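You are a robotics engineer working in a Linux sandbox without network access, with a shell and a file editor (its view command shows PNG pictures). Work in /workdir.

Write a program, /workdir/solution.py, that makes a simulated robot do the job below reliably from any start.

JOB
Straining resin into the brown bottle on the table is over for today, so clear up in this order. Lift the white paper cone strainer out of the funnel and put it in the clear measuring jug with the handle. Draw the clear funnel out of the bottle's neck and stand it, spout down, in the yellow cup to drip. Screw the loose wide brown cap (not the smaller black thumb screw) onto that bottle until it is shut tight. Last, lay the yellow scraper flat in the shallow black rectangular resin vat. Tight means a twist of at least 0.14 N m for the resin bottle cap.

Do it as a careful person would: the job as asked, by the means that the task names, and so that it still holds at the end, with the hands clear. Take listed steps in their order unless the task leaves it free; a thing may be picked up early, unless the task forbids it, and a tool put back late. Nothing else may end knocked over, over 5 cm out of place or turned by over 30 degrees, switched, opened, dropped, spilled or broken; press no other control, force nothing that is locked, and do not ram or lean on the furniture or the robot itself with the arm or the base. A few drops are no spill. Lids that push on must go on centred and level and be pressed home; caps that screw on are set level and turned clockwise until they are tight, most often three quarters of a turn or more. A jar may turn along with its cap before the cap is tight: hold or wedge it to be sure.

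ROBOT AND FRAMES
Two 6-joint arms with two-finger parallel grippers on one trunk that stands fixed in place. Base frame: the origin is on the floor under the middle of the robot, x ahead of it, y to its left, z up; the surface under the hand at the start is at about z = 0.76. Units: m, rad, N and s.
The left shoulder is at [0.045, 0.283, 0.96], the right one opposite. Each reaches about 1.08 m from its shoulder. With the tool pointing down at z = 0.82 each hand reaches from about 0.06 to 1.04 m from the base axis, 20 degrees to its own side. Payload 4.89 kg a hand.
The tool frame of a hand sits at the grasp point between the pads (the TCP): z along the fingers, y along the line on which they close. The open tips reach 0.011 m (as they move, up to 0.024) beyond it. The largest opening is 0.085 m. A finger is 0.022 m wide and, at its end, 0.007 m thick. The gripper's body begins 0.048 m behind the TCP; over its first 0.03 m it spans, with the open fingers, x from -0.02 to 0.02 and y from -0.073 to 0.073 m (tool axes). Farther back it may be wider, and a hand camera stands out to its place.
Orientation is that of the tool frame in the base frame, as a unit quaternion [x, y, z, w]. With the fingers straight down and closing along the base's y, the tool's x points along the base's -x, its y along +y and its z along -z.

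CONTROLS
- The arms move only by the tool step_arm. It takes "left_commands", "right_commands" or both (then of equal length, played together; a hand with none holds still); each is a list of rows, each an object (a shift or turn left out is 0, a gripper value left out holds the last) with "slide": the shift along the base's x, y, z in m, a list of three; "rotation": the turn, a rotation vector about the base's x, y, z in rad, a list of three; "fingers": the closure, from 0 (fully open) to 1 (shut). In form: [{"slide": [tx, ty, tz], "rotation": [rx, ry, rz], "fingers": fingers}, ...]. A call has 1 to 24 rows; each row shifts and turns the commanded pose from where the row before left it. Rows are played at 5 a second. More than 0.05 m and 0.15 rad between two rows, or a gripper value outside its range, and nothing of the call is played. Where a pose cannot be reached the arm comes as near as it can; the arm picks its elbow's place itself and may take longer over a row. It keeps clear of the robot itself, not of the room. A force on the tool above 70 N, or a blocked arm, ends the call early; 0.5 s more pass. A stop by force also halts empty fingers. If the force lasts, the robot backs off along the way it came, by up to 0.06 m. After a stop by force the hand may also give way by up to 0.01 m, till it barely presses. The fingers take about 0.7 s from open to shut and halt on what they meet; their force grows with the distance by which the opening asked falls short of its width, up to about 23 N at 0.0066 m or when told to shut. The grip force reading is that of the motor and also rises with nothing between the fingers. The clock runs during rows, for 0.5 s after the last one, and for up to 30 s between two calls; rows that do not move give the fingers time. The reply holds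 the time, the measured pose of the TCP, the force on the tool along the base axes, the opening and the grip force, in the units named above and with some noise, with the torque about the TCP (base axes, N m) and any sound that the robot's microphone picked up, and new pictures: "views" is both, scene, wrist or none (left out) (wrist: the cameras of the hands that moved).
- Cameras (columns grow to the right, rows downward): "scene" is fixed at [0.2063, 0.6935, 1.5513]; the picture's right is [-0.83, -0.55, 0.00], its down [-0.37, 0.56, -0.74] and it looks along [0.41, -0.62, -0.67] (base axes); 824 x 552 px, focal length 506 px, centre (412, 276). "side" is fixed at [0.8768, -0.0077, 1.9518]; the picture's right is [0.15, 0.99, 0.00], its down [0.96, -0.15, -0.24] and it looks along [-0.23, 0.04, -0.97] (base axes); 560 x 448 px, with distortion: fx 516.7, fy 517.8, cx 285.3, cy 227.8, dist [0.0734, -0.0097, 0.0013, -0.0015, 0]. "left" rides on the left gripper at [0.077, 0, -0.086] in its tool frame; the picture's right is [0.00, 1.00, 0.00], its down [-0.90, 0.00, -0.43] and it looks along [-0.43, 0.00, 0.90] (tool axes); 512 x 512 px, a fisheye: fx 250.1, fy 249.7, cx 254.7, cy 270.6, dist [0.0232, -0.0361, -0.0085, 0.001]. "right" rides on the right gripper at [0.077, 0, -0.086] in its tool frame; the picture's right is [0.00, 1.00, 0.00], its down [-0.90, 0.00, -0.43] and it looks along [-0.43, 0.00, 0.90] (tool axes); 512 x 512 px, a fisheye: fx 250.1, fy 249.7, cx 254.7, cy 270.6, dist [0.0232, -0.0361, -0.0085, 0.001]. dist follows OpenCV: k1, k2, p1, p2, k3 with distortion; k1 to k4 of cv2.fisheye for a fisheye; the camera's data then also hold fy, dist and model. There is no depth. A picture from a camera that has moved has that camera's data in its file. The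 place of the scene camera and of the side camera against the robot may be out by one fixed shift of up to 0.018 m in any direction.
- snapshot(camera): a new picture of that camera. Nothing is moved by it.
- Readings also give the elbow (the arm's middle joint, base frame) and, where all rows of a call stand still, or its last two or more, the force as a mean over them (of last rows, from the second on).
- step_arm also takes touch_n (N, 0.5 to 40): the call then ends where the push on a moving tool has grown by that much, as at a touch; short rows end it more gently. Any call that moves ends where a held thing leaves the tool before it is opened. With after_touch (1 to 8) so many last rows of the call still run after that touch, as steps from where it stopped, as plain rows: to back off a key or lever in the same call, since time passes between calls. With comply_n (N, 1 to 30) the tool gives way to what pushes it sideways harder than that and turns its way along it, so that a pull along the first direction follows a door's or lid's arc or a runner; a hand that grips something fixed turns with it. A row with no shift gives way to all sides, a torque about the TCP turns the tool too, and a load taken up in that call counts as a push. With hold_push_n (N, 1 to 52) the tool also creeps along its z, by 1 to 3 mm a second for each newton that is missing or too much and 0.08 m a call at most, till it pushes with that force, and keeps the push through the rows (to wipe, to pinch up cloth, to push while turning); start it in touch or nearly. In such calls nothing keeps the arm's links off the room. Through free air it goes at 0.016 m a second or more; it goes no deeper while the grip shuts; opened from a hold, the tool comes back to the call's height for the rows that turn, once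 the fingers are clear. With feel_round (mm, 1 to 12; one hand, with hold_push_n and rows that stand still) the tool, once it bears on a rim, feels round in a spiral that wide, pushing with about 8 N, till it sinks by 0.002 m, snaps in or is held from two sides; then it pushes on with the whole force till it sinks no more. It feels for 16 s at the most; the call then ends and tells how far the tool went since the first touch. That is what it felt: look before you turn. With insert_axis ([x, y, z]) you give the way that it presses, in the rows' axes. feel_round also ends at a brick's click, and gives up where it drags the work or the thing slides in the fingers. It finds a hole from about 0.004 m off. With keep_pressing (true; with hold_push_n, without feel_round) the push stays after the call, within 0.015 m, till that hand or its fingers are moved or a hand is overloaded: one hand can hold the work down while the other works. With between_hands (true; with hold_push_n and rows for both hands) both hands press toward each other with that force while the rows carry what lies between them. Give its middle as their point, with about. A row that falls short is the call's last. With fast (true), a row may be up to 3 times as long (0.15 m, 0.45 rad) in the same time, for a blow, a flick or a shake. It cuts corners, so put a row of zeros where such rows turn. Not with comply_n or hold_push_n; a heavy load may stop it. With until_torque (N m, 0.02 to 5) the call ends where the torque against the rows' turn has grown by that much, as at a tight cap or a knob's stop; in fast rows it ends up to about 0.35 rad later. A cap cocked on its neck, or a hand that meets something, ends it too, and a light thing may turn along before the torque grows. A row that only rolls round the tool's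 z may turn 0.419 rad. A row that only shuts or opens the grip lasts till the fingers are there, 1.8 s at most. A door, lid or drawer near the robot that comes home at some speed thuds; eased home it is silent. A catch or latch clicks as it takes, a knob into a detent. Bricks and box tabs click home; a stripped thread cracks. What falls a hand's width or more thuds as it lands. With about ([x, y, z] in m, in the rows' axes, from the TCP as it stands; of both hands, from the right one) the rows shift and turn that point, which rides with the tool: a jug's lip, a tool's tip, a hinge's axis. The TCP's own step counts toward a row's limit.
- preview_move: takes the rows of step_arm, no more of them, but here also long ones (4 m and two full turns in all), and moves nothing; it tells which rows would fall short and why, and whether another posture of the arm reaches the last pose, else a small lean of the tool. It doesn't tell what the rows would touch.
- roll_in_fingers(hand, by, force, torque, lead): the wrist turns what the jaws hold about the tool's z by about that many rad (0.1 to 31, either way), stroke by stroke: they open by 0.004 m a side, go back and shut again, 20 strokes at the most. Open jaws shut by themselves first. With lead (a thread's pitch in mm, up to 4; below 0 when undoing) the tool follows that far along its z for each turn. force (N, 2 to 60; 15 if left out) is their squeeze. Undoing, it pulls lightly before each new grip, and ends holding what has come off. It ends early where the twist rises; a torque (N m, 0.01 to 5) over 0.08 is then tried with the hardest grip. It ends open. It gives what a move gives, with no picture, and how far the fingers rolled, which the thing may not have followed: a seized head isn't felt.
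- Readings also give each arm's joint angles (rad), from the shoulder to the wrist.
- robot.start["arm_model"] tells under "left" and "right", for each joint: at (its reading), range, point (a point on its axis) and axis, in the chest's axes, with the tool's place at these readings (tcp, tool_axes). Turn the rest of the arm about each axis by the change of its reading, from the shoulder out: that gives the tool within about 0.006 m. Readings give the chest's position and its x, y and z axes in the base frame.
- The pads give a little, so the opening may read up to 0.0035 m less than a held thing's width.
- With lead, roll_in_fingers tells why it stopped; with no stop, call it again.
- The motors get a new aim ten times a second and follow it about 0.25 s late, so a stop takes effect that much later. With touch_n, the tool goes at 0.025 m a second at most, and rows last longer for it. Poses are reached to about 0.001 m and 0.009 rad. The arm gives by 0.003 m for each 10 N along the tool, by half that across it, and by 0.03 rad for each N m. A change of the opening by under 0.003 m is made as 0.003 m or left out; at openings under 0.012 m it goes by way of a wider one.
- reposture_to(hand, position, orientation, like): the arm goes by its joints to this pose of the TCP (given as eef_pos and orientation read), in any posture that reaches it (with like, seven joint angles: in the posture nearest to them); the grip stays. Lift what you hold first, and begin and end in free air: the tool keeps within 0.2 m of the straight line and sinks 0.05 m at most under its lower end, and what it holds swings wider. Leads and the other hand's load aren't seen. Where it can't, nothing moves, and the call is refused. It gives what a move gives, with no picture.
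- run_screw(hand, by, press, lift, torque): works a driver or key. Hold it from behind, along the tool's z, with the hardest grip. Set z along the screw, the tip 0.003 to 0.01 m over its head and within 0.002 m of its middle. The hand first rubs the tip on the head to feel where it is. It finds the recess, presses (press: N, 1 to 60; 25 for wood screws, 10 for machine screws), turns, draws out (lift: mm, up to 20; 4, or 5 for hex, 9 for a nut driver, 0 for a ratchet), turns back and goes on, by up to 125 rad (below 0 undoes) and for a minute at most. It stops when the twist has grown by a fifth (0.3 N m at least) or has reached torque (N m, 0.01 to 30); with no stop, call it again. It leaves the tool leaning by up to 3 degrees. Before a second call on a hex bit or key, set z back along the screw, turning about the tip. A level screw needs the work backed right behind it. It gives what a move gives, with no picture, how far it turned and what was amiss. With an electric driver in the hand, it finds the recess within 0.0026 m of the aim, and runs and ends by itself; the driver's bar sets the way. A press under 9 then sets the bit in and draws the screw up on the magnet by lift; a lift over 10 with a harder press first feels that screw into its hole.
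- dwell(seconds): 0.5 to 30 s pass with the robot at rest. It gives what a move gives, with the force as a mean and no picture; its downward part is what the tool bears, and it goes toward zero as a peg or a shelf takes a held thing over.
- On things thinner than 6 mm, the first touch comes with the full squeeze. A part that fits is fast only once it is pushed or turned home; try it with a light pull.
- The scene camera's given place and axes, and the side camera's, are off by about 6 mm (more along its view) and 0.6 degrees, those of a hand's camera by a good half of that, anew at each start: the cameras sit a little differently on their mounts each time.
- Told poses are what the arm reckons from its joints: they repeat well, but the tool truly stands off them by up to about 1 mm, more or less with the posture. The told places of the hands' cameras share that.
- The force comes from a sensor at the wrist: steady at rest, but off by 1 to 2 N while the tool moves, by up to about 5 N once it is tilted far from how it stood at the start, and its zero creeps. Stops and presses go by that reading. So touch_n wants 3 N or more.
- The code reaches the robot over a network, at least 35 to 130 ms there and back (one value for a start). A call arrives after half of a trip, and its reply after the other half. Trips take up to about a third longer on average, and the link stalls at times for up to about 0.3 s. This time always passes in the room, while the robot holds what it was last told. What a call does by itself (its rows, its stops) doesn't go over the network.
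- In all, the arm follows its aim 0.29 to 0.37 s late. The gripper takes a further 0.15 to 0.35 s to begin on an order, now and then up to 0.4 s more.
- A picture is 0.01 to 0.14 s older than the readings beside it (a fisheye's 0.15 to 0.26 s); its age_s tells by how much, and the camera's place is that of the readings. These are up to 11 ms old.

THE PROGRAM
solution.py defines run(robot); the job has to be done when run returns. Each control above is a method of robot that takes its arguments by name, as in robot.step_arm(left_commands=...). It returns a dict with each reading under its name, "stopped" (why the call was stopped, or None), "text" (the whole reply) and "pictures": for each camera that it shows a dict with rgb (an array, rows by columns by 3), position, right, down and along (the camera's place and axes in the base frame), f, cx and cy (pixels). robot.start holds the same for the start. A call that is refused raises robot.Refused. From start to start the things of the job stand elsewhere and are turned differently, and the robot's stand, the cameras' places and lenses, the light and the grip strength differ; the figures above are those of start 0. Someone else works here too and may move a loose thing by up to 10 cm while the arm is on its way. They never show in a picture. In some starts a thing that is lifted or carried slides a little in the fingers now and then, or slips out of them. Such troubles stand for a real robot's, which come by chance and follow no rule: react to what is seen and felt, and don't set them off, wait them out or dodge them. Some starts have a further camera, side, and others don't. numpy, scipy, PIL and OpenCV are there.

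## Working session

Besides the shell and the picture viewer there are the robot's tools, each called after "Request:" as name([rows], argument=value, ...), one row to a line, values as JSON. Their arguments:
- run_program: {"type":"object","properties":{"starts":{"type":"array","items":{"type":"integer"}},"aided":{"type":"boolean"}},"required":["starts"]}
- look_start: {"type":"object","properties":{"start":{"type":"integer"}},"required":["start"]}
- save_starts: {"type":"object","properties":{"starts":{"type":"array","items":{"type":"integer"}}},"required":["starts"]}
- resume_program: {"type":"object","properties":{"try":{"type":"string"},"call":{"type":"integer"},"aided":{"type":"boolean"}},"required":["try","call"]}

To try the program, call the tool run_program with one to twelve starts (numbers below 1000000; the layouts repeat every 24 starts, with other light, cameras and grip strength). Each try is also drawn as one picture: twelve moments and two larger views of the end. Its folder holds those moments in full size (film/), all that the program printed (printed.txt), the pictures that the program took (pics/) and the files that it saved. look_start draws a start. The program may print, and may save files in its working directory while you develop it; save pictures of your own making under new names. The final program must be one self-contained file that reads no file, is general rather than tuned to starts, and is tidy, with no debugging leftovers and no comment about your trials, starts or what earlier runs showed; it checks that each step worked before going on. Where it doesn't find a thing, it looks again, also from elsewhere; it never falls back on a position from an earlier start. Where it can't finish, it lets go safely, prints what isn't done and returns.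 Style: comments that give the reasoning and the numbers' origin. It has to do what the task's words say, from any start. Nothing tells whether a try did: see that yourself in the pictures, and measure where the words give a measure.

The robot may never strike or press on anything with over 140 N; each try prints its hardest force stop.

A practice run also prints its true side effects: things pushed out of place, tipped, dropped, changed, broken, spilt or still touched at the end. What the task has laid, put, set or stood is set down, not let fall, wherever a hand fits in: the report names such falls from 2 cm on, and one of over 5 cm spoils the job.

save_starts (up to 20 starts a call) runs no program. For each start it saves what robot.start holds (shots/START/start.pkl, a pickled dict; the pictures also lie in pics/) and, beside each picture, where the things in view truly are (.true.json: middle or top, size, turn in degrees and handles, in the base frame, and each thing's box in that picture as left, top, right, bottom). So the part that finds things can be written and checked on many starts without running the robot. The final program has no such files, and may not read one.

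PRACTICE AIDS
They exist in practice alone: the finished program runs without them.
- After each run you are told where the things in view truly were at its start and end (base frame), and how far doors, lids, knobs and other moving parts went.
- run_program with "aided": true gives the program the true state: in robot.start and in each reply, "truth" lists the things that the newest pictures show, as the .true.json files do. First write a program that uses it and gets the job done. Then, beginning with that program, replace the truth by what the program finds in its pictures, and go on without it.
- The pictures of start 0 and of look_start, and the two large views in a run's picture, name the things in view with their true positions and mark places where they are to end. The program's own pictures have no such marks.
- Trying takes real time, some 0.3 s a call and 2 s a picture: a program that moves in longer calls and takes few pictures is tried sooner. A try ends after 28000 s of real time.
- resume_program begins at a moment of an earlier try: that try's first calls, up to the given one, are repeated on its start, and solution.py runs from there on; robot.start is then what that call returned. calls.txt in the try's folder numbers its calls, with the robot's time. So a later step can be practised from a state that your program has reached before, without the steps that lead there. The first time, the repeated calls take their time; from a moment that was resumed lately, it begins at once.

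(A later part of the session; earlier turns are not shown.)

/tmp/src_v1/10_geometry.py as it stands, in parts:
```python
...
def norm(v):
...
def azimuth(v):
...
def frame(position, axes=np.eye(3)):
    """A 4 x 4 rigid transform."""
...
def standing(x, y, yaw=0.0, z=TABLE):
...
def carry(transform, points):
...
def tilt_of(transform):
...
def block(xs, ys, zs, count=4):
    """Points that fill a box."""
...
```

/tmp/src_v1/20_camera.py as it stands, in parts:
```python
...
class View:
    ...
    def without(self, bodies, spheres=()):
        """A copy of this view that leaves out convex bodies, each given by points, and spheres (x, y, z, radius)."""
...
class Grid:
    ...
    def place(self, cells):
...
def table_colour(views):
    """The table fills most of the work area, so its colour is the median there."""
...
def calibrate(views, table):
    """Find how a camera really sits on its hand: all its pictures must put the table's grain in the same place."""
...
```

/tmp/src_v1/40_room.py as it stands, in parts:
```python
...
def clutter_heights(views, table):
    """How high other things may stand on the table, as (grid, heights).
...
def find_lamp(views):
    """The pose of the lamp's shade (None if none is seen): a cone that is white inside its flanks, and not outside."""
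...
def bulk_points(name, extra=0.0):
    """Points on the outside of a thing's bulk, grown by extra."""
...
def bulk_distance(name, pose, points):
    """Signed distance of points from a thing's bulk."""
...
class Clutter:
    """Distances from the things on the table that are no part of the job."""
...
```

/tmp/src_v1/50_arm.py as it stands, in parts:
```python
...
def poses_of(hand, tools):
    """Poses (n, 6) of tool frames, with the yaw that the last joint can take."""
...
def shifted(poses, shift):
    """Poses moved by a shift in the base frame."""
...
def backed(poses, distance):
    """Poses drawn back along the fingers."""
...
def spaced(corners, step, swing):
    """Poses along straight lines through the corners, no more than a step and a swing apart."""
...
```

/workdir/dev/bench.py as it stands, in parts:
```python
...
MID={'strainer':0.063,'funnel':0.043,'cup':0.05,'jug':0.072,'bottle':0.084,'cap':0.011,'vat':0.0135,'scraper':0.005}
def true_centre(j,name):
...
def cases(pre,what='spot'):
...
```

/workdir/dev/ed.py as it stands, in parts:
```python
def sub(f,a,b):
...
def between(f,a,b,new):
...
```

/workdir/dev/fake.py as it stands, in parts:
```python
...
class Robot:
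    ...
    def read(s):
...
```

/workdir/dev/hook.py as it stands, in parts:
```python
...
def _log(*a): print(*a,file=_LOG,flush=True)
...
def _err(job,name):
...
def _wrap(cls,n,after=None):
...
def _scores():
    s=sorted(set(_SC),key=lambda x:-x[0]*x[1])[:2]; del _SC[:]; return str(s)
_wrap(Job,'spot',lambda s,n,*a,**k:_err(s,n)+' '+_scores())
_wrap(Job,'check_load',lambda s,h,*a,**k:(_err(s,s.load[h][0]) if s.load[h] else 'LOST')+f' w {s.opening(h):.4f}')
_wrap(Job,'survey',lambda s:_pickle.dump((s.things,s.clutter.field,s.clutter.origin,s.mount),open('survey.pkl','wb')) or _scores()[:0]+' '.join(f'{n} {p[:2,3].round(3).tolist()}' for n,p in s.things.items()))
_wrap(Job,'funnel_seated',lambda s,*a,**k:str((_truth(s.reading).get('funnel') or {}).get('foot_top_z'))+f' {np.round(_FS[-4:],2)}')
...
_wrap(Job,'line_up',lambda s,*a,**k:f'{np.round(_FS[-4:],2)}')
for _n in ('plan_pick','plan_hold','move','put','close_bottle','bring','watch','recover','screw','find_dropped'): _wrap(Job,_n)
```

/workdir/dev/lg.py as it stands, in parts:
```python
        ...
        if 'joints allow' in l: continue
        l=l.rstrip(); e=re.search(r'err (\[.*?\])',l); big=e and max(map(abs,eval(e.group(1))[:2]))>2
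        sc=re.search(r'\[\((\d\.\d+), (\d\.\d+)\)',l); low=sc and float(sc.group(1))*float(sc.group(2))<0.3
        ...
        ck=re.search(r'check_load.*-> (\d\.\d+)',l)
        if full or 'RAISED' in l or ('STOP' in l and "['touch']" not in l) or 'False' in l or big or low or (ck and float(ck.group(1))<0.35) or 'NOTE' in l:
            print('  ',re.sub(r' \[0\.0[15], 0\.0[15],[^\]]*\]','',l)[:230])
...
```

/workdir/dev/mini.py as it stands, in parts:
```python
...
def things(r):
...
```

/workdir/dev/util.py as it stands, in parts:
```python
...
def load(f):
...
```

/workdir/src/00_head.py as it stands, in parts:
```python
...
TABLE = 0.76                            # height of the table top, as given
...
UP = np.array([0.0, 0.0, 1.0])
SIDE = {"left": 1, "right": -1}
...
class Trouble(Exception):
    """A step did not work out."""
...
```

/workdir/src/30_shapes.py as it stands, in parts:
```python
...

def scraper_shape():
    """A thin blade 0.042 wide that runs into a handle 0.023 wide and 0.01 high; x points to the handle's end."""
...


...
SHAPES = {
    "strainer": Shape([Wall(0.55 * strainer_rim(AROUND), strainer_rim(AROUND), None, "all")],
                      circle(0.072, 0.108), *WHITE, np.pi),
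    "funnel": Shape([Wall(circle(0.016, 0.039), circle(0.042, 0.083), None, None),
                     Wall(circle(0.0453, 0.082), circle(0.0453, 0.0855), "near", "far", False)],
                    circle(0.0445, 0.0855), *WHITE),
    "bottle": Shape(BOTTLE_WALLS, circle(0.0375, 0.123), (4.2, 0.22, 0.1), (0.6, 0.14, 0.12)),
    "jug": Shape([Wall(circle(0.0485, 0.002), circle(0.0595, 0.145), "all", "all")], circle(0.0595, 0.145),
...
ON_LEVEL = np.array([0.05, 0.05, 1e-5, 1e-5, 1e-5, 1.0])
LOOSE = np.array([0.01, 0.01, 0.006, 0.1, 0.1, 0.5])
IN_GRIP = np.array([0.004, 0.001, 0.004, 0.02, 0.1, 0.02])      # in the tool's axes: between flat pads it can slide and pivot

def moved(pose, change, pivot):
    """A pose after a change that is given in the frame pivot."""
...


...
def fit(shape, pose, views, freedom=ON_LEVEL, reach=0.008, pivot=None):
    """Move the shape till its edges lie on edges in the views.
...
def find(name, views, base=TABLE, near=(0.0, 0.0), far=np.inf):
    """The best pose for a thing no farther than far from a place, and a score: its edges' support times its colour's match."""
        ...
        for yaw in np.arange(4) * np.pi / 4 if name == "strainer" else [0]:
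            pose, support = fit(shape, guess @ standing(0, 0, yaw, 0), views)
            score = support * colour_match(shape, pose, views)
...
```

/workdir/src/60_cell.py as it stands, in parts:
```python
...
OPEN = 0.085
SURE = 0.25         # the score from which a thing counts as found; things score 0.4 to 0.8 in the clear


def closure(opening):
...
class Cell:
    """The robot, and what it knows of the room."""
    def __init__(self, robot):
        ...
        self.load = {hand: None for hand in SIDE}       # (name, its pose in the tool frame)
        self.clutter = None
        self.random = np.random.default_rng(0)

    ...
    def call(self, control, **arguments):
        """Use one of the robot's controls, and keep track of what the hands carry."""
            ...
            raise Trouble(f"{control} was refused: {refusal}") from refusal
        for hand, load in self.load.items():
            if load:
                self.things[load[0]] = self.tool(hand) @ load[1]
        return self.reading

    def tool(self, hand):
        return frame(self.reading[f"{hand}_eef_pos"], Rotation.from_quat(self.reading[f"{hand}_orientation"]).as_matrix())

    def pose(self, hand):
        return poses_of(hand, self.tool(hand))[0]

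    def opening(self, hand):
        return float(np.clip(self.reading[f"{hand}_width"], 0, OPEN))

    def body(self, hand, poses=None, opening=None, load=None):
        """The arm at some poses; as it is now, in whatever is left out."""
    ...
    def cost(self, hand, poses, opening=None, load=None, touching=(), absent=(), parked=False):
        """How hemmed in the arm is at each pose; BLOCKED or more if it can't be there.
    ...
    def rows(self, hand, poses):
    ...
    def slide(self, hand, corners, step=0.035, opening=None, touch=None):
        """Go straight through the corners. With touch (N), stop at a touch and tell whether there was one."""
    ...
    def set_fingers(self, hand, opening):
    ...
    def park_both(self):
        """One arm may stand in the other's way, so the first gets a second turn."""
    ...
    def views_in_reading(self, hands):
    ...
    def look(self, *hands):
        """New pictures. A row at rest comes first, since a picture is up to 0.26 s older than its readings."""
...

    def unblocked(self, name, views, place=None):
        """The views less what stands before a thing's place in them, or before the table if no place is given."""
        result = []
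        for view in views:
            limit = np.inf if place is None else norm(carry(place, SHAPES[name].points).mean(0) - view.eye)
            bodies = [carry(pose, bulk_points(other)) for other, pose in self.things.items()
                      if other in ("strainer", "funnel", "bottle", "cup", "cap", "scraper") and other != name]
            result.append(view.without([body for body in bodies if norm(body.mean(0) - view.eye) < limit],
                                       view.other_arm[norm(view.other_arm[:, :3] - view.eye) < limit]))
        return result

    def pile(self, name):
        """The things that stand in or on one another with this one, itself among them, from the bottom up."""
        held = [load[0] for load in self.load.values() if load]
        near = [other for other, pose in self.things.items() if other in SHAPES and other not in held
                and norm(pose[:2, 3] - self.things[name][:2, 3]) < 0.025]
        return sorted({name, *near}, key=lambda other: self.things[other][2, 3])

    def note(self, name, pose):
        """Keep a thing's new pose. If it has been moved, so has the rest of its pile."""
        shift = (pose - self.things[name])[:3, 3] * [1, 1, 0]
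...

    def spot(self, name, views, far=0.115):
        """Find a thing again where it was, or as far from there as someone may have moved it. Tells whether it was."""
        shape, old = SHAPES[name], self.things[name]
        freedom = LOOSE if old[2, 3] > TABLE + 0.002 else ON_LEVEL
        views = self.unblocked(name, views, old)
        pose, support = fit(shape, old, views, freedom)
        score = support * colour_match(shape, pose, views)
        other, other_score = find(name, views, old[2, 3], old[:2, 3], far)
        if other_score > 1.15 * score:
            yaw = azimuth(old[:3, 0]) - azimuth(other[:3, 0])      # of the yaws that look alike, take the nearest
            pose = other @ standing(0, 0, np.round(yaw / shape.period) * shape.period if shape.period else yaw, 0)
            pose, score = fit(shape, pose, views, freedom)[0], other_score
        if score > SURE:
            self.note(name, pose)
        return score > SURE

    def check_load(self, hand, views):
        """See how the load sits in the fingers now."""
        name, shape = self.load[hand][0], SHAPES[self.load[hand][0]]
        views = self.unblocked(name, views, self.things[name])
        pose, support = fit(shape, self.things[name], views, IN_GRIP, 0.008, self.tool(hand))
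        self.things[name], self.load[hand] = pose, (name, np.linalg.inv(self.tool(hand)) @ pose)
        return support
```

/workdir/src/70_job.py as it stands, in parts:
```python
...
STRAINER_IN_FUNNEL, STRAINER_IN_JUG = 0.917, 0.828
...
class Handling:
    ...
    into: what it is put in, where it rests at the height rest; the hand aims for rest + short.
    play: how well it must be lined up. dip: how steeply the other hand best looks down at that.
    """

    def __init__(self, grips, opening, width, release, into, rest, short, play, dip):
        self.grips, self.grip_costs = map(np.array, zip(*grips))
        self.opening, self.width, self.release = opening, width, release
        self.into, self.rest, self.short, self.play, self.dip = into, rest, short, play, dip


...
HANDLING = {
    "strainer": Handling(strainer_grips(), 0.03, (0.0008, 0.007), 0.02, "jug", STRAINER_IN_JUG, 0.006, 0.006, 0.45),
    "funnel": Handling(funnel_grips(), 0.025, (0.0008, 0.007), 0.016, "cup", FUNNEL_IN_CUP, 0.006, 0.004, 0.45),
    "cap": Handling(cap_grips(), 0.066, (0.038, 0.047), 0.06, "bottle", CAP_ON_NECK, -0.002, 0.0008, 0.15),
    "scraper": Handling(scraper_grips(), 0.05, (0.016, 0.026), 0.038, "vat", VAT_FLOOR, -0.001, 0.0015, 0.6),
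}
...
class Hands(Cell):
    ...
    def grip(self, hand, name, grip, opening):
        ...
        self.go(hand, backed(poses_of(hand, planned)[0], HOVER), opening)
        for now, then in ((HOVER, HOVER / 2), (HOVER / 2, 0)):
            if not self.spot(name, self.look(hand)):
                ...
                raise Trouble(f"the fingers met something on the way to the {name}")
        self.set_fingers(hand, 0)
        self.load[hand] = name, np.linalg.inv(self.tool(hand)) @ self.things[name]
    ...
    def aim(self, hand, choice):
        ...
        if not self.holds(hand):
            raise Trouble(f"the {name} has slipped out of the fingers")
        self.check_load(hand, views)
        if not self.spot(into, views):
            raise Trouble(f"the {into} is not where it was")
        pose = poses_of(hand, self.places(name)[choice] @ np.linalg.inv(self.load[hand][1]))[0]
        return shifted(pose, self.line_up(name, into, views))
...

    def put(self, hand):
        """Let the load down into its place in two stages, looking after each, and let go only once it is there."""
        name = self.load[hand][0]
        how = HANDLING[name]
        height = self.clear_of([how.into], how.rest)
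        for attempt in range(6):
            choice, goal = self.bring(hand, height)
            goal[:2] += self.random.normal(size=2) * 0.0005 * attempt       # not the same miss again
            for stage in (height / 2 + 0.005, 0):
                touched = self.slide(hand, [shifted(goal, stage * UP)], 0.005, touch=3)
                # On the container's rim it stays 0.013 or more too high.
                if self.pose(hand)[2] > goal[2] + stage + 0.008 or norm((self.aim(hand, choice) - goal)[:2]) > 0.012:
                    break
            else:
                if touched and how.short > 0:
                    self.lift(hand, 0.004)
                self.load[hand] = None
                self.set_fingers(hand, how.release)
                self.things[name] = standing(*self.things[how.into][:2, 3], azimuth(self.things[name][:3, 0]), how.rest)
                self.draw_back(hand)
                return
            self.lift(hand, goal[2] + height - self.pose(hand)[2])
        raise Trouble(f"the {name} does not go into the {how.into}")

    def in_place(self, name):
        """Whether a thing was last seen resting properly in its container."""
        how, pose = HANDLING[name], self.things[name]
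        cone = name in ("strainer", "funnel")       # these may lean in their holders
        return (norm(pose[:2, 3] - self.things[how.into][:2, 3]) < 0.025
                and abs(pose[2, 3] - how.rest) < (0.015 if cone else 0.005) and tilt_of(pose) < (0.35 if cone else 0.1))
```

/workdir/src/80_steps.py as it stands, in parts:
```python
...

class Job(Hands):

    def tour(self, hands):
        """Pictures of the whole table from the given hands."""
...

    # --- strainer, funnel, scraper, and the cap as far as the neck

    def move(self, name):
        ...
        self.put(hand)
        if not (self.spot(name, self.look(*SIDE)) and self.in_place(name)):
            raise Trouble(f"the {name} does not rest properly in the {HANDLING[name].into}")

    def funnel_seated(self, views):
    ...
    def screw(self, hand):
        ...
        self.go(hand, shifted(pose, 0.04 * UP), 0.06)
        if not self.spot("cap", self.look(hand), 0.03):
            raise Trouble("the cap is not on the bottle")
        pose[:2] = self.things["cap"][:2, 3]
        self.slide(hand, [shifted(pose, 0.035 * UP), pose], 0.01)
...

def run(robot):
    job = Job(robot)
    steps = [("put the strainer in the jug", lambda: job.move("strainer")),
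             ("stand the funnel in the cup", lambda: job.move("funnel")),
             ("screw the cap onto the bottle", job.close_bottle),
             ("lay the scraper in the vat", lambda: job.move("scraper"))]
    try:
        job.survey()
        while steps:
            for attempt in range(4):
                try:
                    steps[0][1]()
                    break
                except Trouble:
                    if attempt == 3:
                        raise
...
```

View /workdir/out/m1.png

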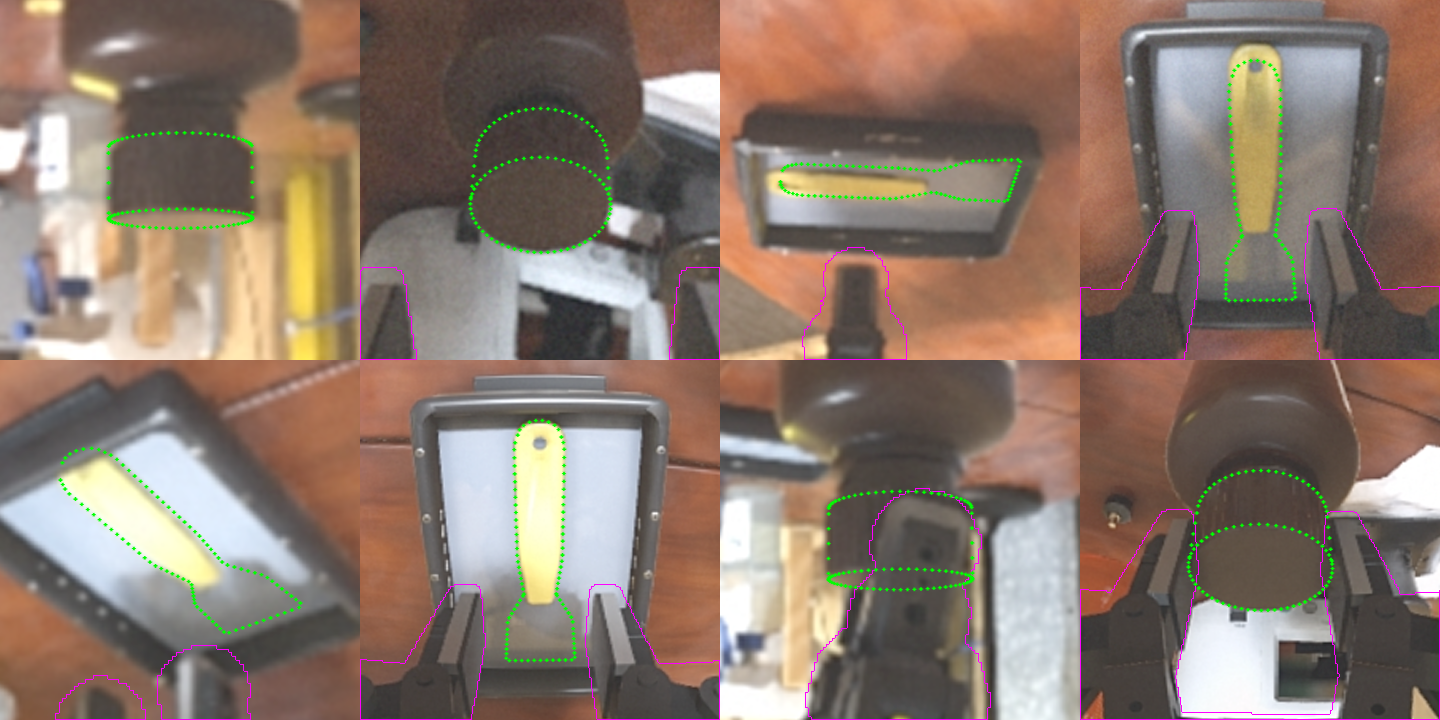

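```bash
cd /workdir && cat > /tmp/a.py <<'E'
exec(open('/workdir/dev/bench.py').read().split("if __name__")[0])
OPT={'old':((0,),IN_GRIP),'A':((0,.008,.016),IN_GRIP),'B':((0,.008,.016),np.array([.004,.003,.004,.05,.1,.05])),'C':((0,.008,.016),np.array([.004,.001,.004,.06,.1,.06]))}
R=[]
for run,n,hand,far,j,V in cases(sys.argv[1],'check_load'):
    name=j.load[hand][0]; c=true_centre(j,name)
    if c is None: continue
    old=j.things[name]; T=j.tool(hand); W=j.unblocked(name,V,old); r=dict(run=run,n=n,name=name,nv=len(V))
    down=-(UP-T[:3,1]*T[2,1])
    for k,(S,fr) in OPT.items():
      for extra in (0,0.012):
        F=[fit(SHAPES[name],frame((s-extra)*down)@old,W,fr,0.008,T) for s in S]; i=int(np.argmax([f[1]-3*s for f,s in zip(F,S)]))
        r[k,extra]=(norm(carry(F[i][0],MID[name]*UP)-c)*1000,F[i][1])
    R.append(r)
pickle.dump(R,open(sys.argv[2],'wb'))
E
(python /tmp/a.py '020_start[234]' /tmp/b1.pkl & sleep 2; python /tmp/a.py '020_start[56]|019_start5' /tmp/b2.pkl; wait); cat > /tmp/b.py <<'E'
import pickle,numpy as np
R=pickle.load(open('/tmp/b1.pkl','rb'))+pickle.load(open('/tmp/b2.pkl','rb'))
for name in ('strainer','funnel','cap','scraper'):
  for nv in (1,2):
    X=[r for r in R if r['name']==name and r['nv']==nv]
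    print(name,nv,len(X),*[f"{k}{int(e*1000)}:"+'/'.join(f'{x:.1f}' for x in np.percentile([r[k,e][0] for r in X],[50,90,100])) for e in (0,0.012) for k in ('old','A','B','C')])
for r in R:
    if r['run']=='020_start5' and r['name']=='strainer': print(r['n'],r['nv'],[np.round(r[k,0],2).tolist() for k in ('old','A','B','C')])
E
python /tmp/b.py
```

```text
strainer 1 9 old0:2.7/6.6/10.8 A0:2.7/4.5/5.8 B0:3.4/6.5/6.9 C0:2.4/4.0/6.3 old12:7.8/19.8/24.8 A12:5.8/8.4/8.6 B12:7.0/9.2/10.0 C12:4.4/8.7/10.3
strainer 2 25 old0:1.4/12.4/19.6 A0:1.4/4.7/18.3 B0:1.3/3.8/14.7 C0:1.3/5.2/13.1 old12:9.1/21.7/28.0 A12:1.5/13.6/27.4 B12:2.0/11.4/21.7 C12:1.6/13.5/28.7
funnel 1 5 old0:1.5/2.6/3.1 A0:1.7/2.6/3.2 B0:2.1/3.1/3.6 C0:2.2/3.2/3.7 old12:9.0/10.7/11.8 A12:2.2/2.3/2.4 B12:2.3/3.0/3.4 C12:3.7/4.6/5.2
funnel 2 16 old0:1.6/2.1/3.0 A0:1.6/2.1/3.0 B0:2.0/2.7/3.1 C0:1.8/2.8/3.1 old12:5.1/12.2/13.1 A12:2.1/4.0/5.4 B12:2.2/5.9/6.6 C12:2.6/4.5/6.3
cap 1 5 old0:1.5/2.2/2.6 A0:1.5/2.2/2.6 B0:1.6/2.3/2.6 C0:1.5/2.2/2.6 old12:10.5/12.2/12.7 A12:1.1/1.9/2.2 B12:1.2/1.9/2.2 C12:1.1/1.9/2.2
cap 2 22 old0:1.4/2.1/2.3 A0:1.4/2.1/2.3 B0:1.4/2.2/2.4 C0:1.4/2.1/2.3 old12:10.5/13.4/14.3 A12:1.5/2.3/2.4 B12:1.5/2.3/2.5 C12:1.3/2.2/2.4
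scraper 1 7 old0:3.1/4.2/4.5 A0:3.0/3.5/4.0 B0:2.9/3.3/3.5 C0:3.0/3.4/3.6 old12:14.7/17.5/17.5 A12:2.9/5.3/6.9 B12:3.0/4.2/4.4 C12:3.1/4.3/4.5
scraper 2 24 old0:3.2/6.1/6.9 A0:3.2/6.1/6.9 B0:3.2/6.5/7.3 C0:3.2/6.5/7.3 old12:6.2/14.3/17.5 A12:3.4/6.2/9.0 B12:3.3/7.2/9.5 C12:3.3/7.2/9.3
18 1 [[10.85, 0.59], [5.79, 0.65], [6.91, 0.73], [0.92, 0.68]]
22 2 [[19.62, 0.46], [0.78, 0.73], [0.7, 0.72], [0.97, 0.71]]
25 2 [[17.06, 0.27], [1.49, 0.7], [1.73, 0.64], [1.85, 0.64]]
27 2 [[18.31, 0.25], [18.31, 0.25], [14.69, 0.28], [13.12, 0.31]]
```

```bash
cd /workdir && cp -r src /tmp/src_v2 && cat > /tmp/e.py <<'E'
exec(open('/workdir/dev/ed.py').read())
# ---- shapes
sub('30_shapes.py','''(4.2, 0.22, 0.1), (0.6, 0.14, 0.12)),''','''(4.2, 0.22, 0.1), (0.6, 0.14, 0.12),
                    levels=(1.12,)),        # the shoulder, above the white label''')
sub('30_shapes.py','''def scraper_shape():''','''BLADE = block((-0.074, -0.03), (-0.024, 0.024), (0.0, 0.002), 2)        # of the scraper


def scraper_shape():''')
sub('30_shapes.py','''def moved(pose, change, pivot):''','''def freedom_of(pose):
    """What stands on the table stands level; what rests in another thing or on its side may lean."""
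    return ON_LEVEL if pose[2, 3] < TABLE + 0.002 and tilt_of(pose) < 0.01 else LOOSE


def moved(pose, change, pivot):''')
sub('30_shapes.py','''fit(shape, guess @ standing(0, 0, yaw, 0), views)''','''fit(shape, guess @ standing(0, 0, yaw, 0), views, freedom_of(guess))''')
# ---- cell
sub('60_cell.py','''SURE = 0.25         # the score from which a thing counts as found; things score 0.4 to 0.8 in the clear
''','''SURE = 0.25         # the score from which a thing counts as found; things score 0.4 to 0.8 in the clear
STILL = 0.35        # the support from which it is still in its place; its edges give 0.45 or more, bare table 0.2
''')
sub('60_cell.py','''        self.clutter = None
''','''        self.lost = set()                               # names of the things that are not where they were
        self.clutter = None
''')
sub('60_cell.py','''        for hand, load in self.load.items():
            if load:
                self.things[load[0]] = self.tool(hand) @ load[1]
        return self.reading
''','''        for hand, load in self.load.items():
            if load:
                self.things[load[0]] = self.tool(hand) @ load[1]
            if load and f"({hand} hand): the held thing left" in str(self.reading["stopped"]):
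                self.slipped(hand)
        return self.reading

    def slipped(self, hand):
        """A load has left the fingers. Till it is found, it is taken to lie under them."""
        name, self.load[hand] = self.load[hand][0], None
        self.things[name] = standing(*self.things[name][:2, 3])
        self.lost.add(name)
        raise Trouble(f"the {name} has slipped out of the fingers")
''')
between('60_cell.py','    def unblocked(self, name','    def pile(self','''    def unblocked(self, name, views, place=None):
        """The views less what stands before or in a thing at a place, or before the table if no place is given."""
        others = {other: self.things[other] for other in ("strainer", "funnel", "bottle", "cup", "cap", "scraper")
                  if other in self.things and other != name and other not in self.lost}
        inside = [other for other, pose in others.items()
                  if place is not None and norm((pose - place)[:2, 3]) < 0.03 and pose[2, 3] > place[2, 3]]
        bodies = {other: carry(pose, bulk_points(other)) for other, pose in others.items()}
        # The scraper's thin blade doesn't show against the vat's floor.
        sunk = [carry(place, BLADE)] if name == "scraper" and place is not None and self.in_vat(place) else []
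        result = []
        for view in views:
            limit = np.inf if place is None else norm(carry(place, SHAPES[name].points).mean(0) - view.eye)
            before = [body for other, body in bodies.items() if other in inside or norm(body.mean(0) - view.eye) < limit]
            result.append(view.without(before + sunk, view.other_arm[norm(view.other_arm[:, :3] - view.eye) < limit]))
        return result

    def in_vat(self, pose):
        return "vat" in self.things and bulk_distance("vat", self.things["vat"], pose[:3, 3]) < -0.003

''')
sub('60_cell.py','''        held = [load[0] for load in self.load.values() if load]
        near = [other for other, pose in self.things.items() if other in SHAPES and other not in held
''','''        away = {load[0] for load in self.load.values() if load} | self.lost
        near = [other for other, pose in self.things.items() if other in SHAPES and other not in away
''')
between('60_cell.py','    def spot(self',None,'''    def spot(self, name, views, far=0.115):
        """Find a thing again where it was, or as far from there as someone may have moved it."""
        shape, old = SHAPES[name], self.things[name]
        views = self.unblocked(name, views, old)
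        pose, support = fit(shape, old, views, freedom_of(old))
        other, score = find(name, views, old[2, 3], old[:2, 3], far)
        if score > SURE:
            yaw = azimuth(old[:3, 0]) - azimuth(other[:3, 0])      # of the yaws that look alike, take the nearest
            other = other @ standing(0, 0, np.round(yaw / shape.period) * shape.period if shape.period else yaw, 0)
            other, other_support = fit(shape, other, views, freedom_of(old))
            if other_support > 1.15 * support:
                pose, support = other, other_support
        if support < STILL:
            self.lost.add(name)
            raise Trouble(f"the {name} is not where it was")
        self.note(name, pose)

    def check_load(self, hand, views):
        """See how the load sits in the fingers now; it may have slid down between them."""
        name, tool = self.load[hand][0], self.tool(hand)
        views = self.unblocked(name, views, self.things[name])
        down = tool[:3, 1] * tool[2, 1] - UP
        slides = np.array([0, 0.007, 0.014, 0.021])
        poses, supports = zip(*(fit(SHAPES[name], frame(slid * down) @ self.things[name], views, IN_GRIP, 0.008, tool)
                                for slid in slides))
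        self.things[name] = poses[np.argmax(supports - 3 * slides)]         # in doubt, it has not slid
        self.load[hand] = name, np.linalg.inv(tool) @ self.things[name]


''')
# ---- job
sub('70_job.py','''    play: how well it must be lined up. dip: how steeply the other hand best looks down at that.
    """

    def __init__(self, grips, opening, width, release, into, rest, short, play, dip):''','''    play: how well it must be lined up. dip: how steeply the other hand best looks down at that.
    proud: how far any part of it may stand too high and it still rests properly.
    """

    def __init__(self, grips, opening, width, release, into, rest, short, play, dip, proud):''')
sub('70_job.py','''        self.into, self.rest, self.short, self.play, self.dip = into, rest, short, play, dip
''','''        self.into, self.rest, self.short = into, rest, short
        self.play, self.dip, self.proud = play, dip, proud
''')
sub('70_job.py','0.006, 0.006, 0.45),','0.006, 0.006, 0.45, 0.025),')
sub('70_job.py','0.006, 0.004, 0.45),','0.006, 0.004, 0.45, 0.018),')
sub('70_job.py','0.0008, 0.15),','0.0008, 0.15, 0.007),')
sub('70_job.py','0.0015, 0.6),','0.0015, 0.6, 0.012),')
between('70_job.py','        for now, then in ((HOVER, HOVER / 2)','        self.set_fingers(hand, 0)','''        for now, then in ((HOVER, HOVER / 2), (HOVER / 2, 0), (0, 0)):
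            self.spot(name, self.look(hand))
            seen = self.things[name] @ grip
            if abs(seen - planned)[:3, 3].max() > 0.012 or abs(seen - planned)[:3, :3].max() > 0.2:
                self.draw_back(hand, HOVER - now)
                return False
            if now:
                pose = poses_of(hand, seen)[0]
                self.slide(hand, [backed(pose, now - 0.005), backed(pose, then)], 0.01, touch=3.5)
                if norm(self.pose(hand)[:3] - backed(pose, then)[:3]) > 0.004:
                    self.misses.append((name, grip))
                    raise Trouble(f"the fingers met something on the way to the {name}")
''')
sub('70_job.py','''            raise Trouble(f"the {name} has slipped out of the fingers")
        self.check_load(hand, views)
        if not self.spot(into, views):
            raise Trouble(f"the {into} is not where it was")
''','''            self.slipped(hand)
        self.check_load(hand, views)
        self.spot(into, views)
''')
between('70_job.py','    def put(self, hand):',None,'''    def put(self, hand):
        """Let the load down into its place in two stages, looking after each, and let go only once it is there."""
        name = self.load[hand][0]
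        how = HANDLING[name]
        height = self.clear_of([how.into], how.rest)
        for attempt in range(6):
            choice, goal = self.bring(hand, height)
            aside = np.r_[self.random.normal(size=2) * 0.0005 * attempt, 0]         # not the same miss again
            for stage in (height / 2 + 0.005, 0):
                touched = self.slide(hand, [shifted(goal, aside + stage * UP)], 0.005, touch=3)
                goal = self.aim(hand, choice)
                off = self.pose(hand) - goal
                if off[2] > stage + 0.008 or norm(off[:2]) > 0.012:         # on the rim it stays 0.013 or more too high
                    break
            else:
                if touched and how.short > 0:
                    self.lift(hand, 0.004)
                self.load[hand] = None
                self.set_fingers(hand, how.release)
                self.things[name] = standing(*self.things[how.into][:2, 3], azimuth(self.things[name][:3, 0]), how.rest)
                self.draw_back(hand)
                return
            self.lift(hand, max(height - off[2], 0.005))
        raise Trouble(f"the {name} does not go into the {how.into}")

    def in_place(self, name):
        """Whether a thing was last seen resting properly in its container."""
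        how, pose, points = HANDLING[name], self.things[name], SHAPES[name].points
        return (norm(pose[:2, 3] - self.things[how.into][:2, 3]) < 0.025
                and (carry(pose, points) - points)[:, 2].max() < how.rest + how.proud)


''')
# ---- steps
between('80_steps.py','    def tour(self, hands):','    # --- strainer, funnel','''    def tour(self, hands, wider=0):
        """Pictures of the whole table from the given hands, so much farther out to the sides."""
        views = []
        for left in shifted(TOUR, np.tile([0, wider, 0], (len(TOUR), 1))):
            goals = {hand: left * [1, SIDE[hand], 1, SIDE[hand], 1, 1] for hand in hands}
            count = max(len(spaced([self.pose(hand), goal], 0.045, 0.14)) for hand, goal in goals.items())
            self.call("step_arm", views="wrist", **{
                f"{hand}_commands": self.rows(hand, np.linspace(self.pose(hand), goal, count)[1:]) + [{}] * 2
                for hand, goal in goals.items()})
            views += self.views_in_reading(hands)
        return views

    def survey(self):
        """Look over the table with both hands, calibrate their cameras, and find everything."""
        views = self.views_in_reading(SIDE) + self.tour(SIDE)
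        table = table_colour(views)
        for hand in SIDE:
            self.mount[hand] = calibrate([view for view in views if view.hand == hand], table)
        lamp = find_lamp(views)
        if lamp is not None:
            self.things.update({"lamp": lamp, "lamp stand": lamp @ frame([0.17, 0, 0])})
        wider = [0.14, 0.07]
        for name in ("strainer", "cup", "jug", "vat", "scraper", "cap"):        # tall things first: they hide others
            while True:
                pose, score = find(name, self.unblocked(name, views), STRAINER_IN_FUNNEL if name == "strainer" else TABLE)
                if score > SURE:
                    break
                if not wider:
                    raise Trouble(f"the {name} was not found")
                views += self.tour(SIDE, wider.pop())
            self.things[name] = pose
            if name == "strainer":      # it hides what holds it
                self.things["funnel"] = frame((FUNNEL_IN_BOTTLE - STRAINER_IN_FUNNEL) * UP) @ pose
                self.things["bottle"] = standing(*pose[:2, 3])
        known = [carry(pose, bulk_points(name, 0.008)) for name, pose in self.things.items() if name in SHAPES]
        self.clutter = Clutter(*clutter_heights([view.without(known) for view in views], table))

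    def search(self, name, views):
        """Find a lost thing on the table or in anything that can hold it. Tells whether it was found."""
        options = [(*find(name, self.unblocked(name, views)), None)]
        for holder, height in SEATS.get(name, {}).items():
            seat = standing(*self.things[holder][:2, 3], 0, height)
            options.append((*find(name, self.unblocked(name, views, seat), height, seat[:2, 3], 0.115), holder))
        pose, score, holder = max(options, key=lambda option: option[1])
        if score > SURE:
            if holder and norm((pose - self.things[holder])[:2, 3]) > 0.025:        # the two were moved together
                self.note(holder, frame((pose - self.things[holder])[:3, 3] * [1, 1, 0]) @ self.things[holder])
            self.things[name] = pose
            self.lost.remove(name)
        return score > SURE

    def recover(self):
        """After trouble: get both hands clear, and search for whatever is lost."""
        for hand in SIDE:
            if self.load[hand] and not self.holds(hand):
                with contextlib.suppress(Trouble):
                    self.slipped(hand)
            if self.load[hand]:
                self.lift_clear(hand)
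            else:
                here, back = self.cost(hand, np.array([self.pose(hand), backed(self.pose(hand), HOVER)]))
                if back < here:
                    self.draw_back(hand)
        self.park_both()
        views, wider = [], [0.14, 0.07, 0]
        for name in sorted(self.lost):
            while not (views and self.search(name, views)):
                if not wider:
                    raise Trouble(f"the {name} was not found again")
                views += self.tour([hand for hand in SIDE if not self.load[hand]], wider.pop())

''')
sub('80_steps.py','''class Job(Hands):
''','''# What can hold each thing up, and at what height.
SEATS = {"strainer": {"funnel": STRAINER_IN_FUNNEL, "jug": STRAINER_IN_JUG}, "cap": {"bottle": CAP_ON_NECK},
         "funnel": {"bottle": FUNNEL_IN_BOTTLE, "cup": FUNNEL_IN_CUP}, "scraper": {"vat": VAT_FLOOR}}


class Job(Hands):
''')
sub('80_steps.py','''        if not (self.spot(name, self.look(*SIDE)) and self.in_place(name)):
''','''        self.spot(name, self.look(*SIDE))
        if not self.in_place(name):
''')
sub('80_steps.py','''        if not self.spot("cap", self.look(hand), 0.03):
            raise Trouble("the cap is not on the bottle")
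''','''        self.spot("cap", self.look(hand), 0.03)
''')
between('80_steps.py','def run(robot):',None,'''def run(robot):
    job = Job(robot)
    steps = [("put the strainer in the jug", lambda: job.move("strainer")),
             ("stand the funnel in the cup", lambda: job.move("funnel")),
             ("screw the cap onto the bottle", job.close_bottle),
             ("lay the scraper in the vat", lambda: job.move("scraper")),
             ("take the hands away", job.park_both)]
    try:
        job.survey()
        while steps:
            job.persist(steps[0][1])
            steps.pop(0)
    except Trouble as trouble:
        print(f"Not done, because {trouble}:", "; ".join(words for words, _ in steps))
''')
sub('80_steps.py','''    # --- strainer, funnel, scraper, and''','''    def persist(self, step):
        """Do a step, and after trouble take it up again, a few times."""
        for attempt in range(ATTEMPTS):
            try:
                if attempt:
                    self.recover()
                return step()
            except Trouble:
                if attempt == ATTEMPTS - 1:
                    raise

    # --- strainer, funnel, scraper, and''')
sub('80_steps.py','''# What can hold each''','''ATTEMPTS = 6

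# What can hold each''')
# ---- hook
sub('dev/hook.py',"'screw','find_dropped'): _wrap(Job,_n)","'screw'): _wrap(Job,_n)\n_wrap(Job,'search',lambda s,n,*a,**k:'NOTE '+_err(s,n)+' '+_scores())")
between('dev/hook.py',"_wrap(Job,'spot'","_wrap(Job,'survey'","""_spot=Cell.spot
def _sp(self,*a,**k):
    n=len(_FS); del _SC[:]
    try: _spot(self,*a,**k)
    except Trouble:
        _log('   sup',np.round([_FS[n],_FS[-1]],2),_err(self,a[0]),_scores()); raise
    return float(_FS[n])
Cell.spot=_sp
_wrap(Job,'spot',lambda s,n,*a,**k:_err(s,n))
_ck=Cell.check_load
def _ck2(self,*a): _ck(self,*a); return float(max(_FS[-4:]))
Cell.check_load=_ck2
_wrap(Job,'check_load',lambda s,h,*a,**k:(_err(s,s.load[h][0]) if s.load[h] else 'LOST')+f' w {s.opening(h):.4f}')
""")
sub('dev/lg.py',"max(map(abs,eval(e.group(1))[:2]))>2","max(map(abs,eval(e.group(1))))>4")
sub('dev/lg.py',"ck=re.search(r'check_load.*-> (\\d\\.\\d+)',l)","ck=re.search(r'(?:check_load|spot).*-> (\\d\\.\\d+)',l)")
sub('dev/lg.py',"float(ck.group(1))<0.35)","float(ck.group(1))<0.43) or ' sup ' in l")
sub('dev/lg.py',"        if full or 'RAISED' in l","        if not full and 'RAISED' in l and l.split('RAISED')[1]==lastr: continue\n        if 'RAISED' in l: lastr=l.split('RAISED')[1]\n        elif 'recover' in l: lastr=''\n        if 'roll_in' in l and 'torque asked' in l: plan.append('roll'+l.split('rolled: ')[1][:3]); continue\n        if full or 'RAISED' in l")
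sub('dev/lg.py',"plan=[]\n","plan=[]; lastr=''\n")
E
python /tmp/e.py && python dev/build.py dev/hook.py && python dev/fake.py 0 5 | cut -c1-200
```

```text
0  str l 0.2 fun l 0.0 cap r 1.1 hl 3.3/0.08 hr 3.4/0.04 scr r 0.3 | arm:-0 | 181s cpu3
5  str l 0.1 fun l 0.3 cap r 0.5 hl 13.0/0.04 hr 5.6/0.04 scr r 0.2 | arm:-1 | 162s cpu3
```

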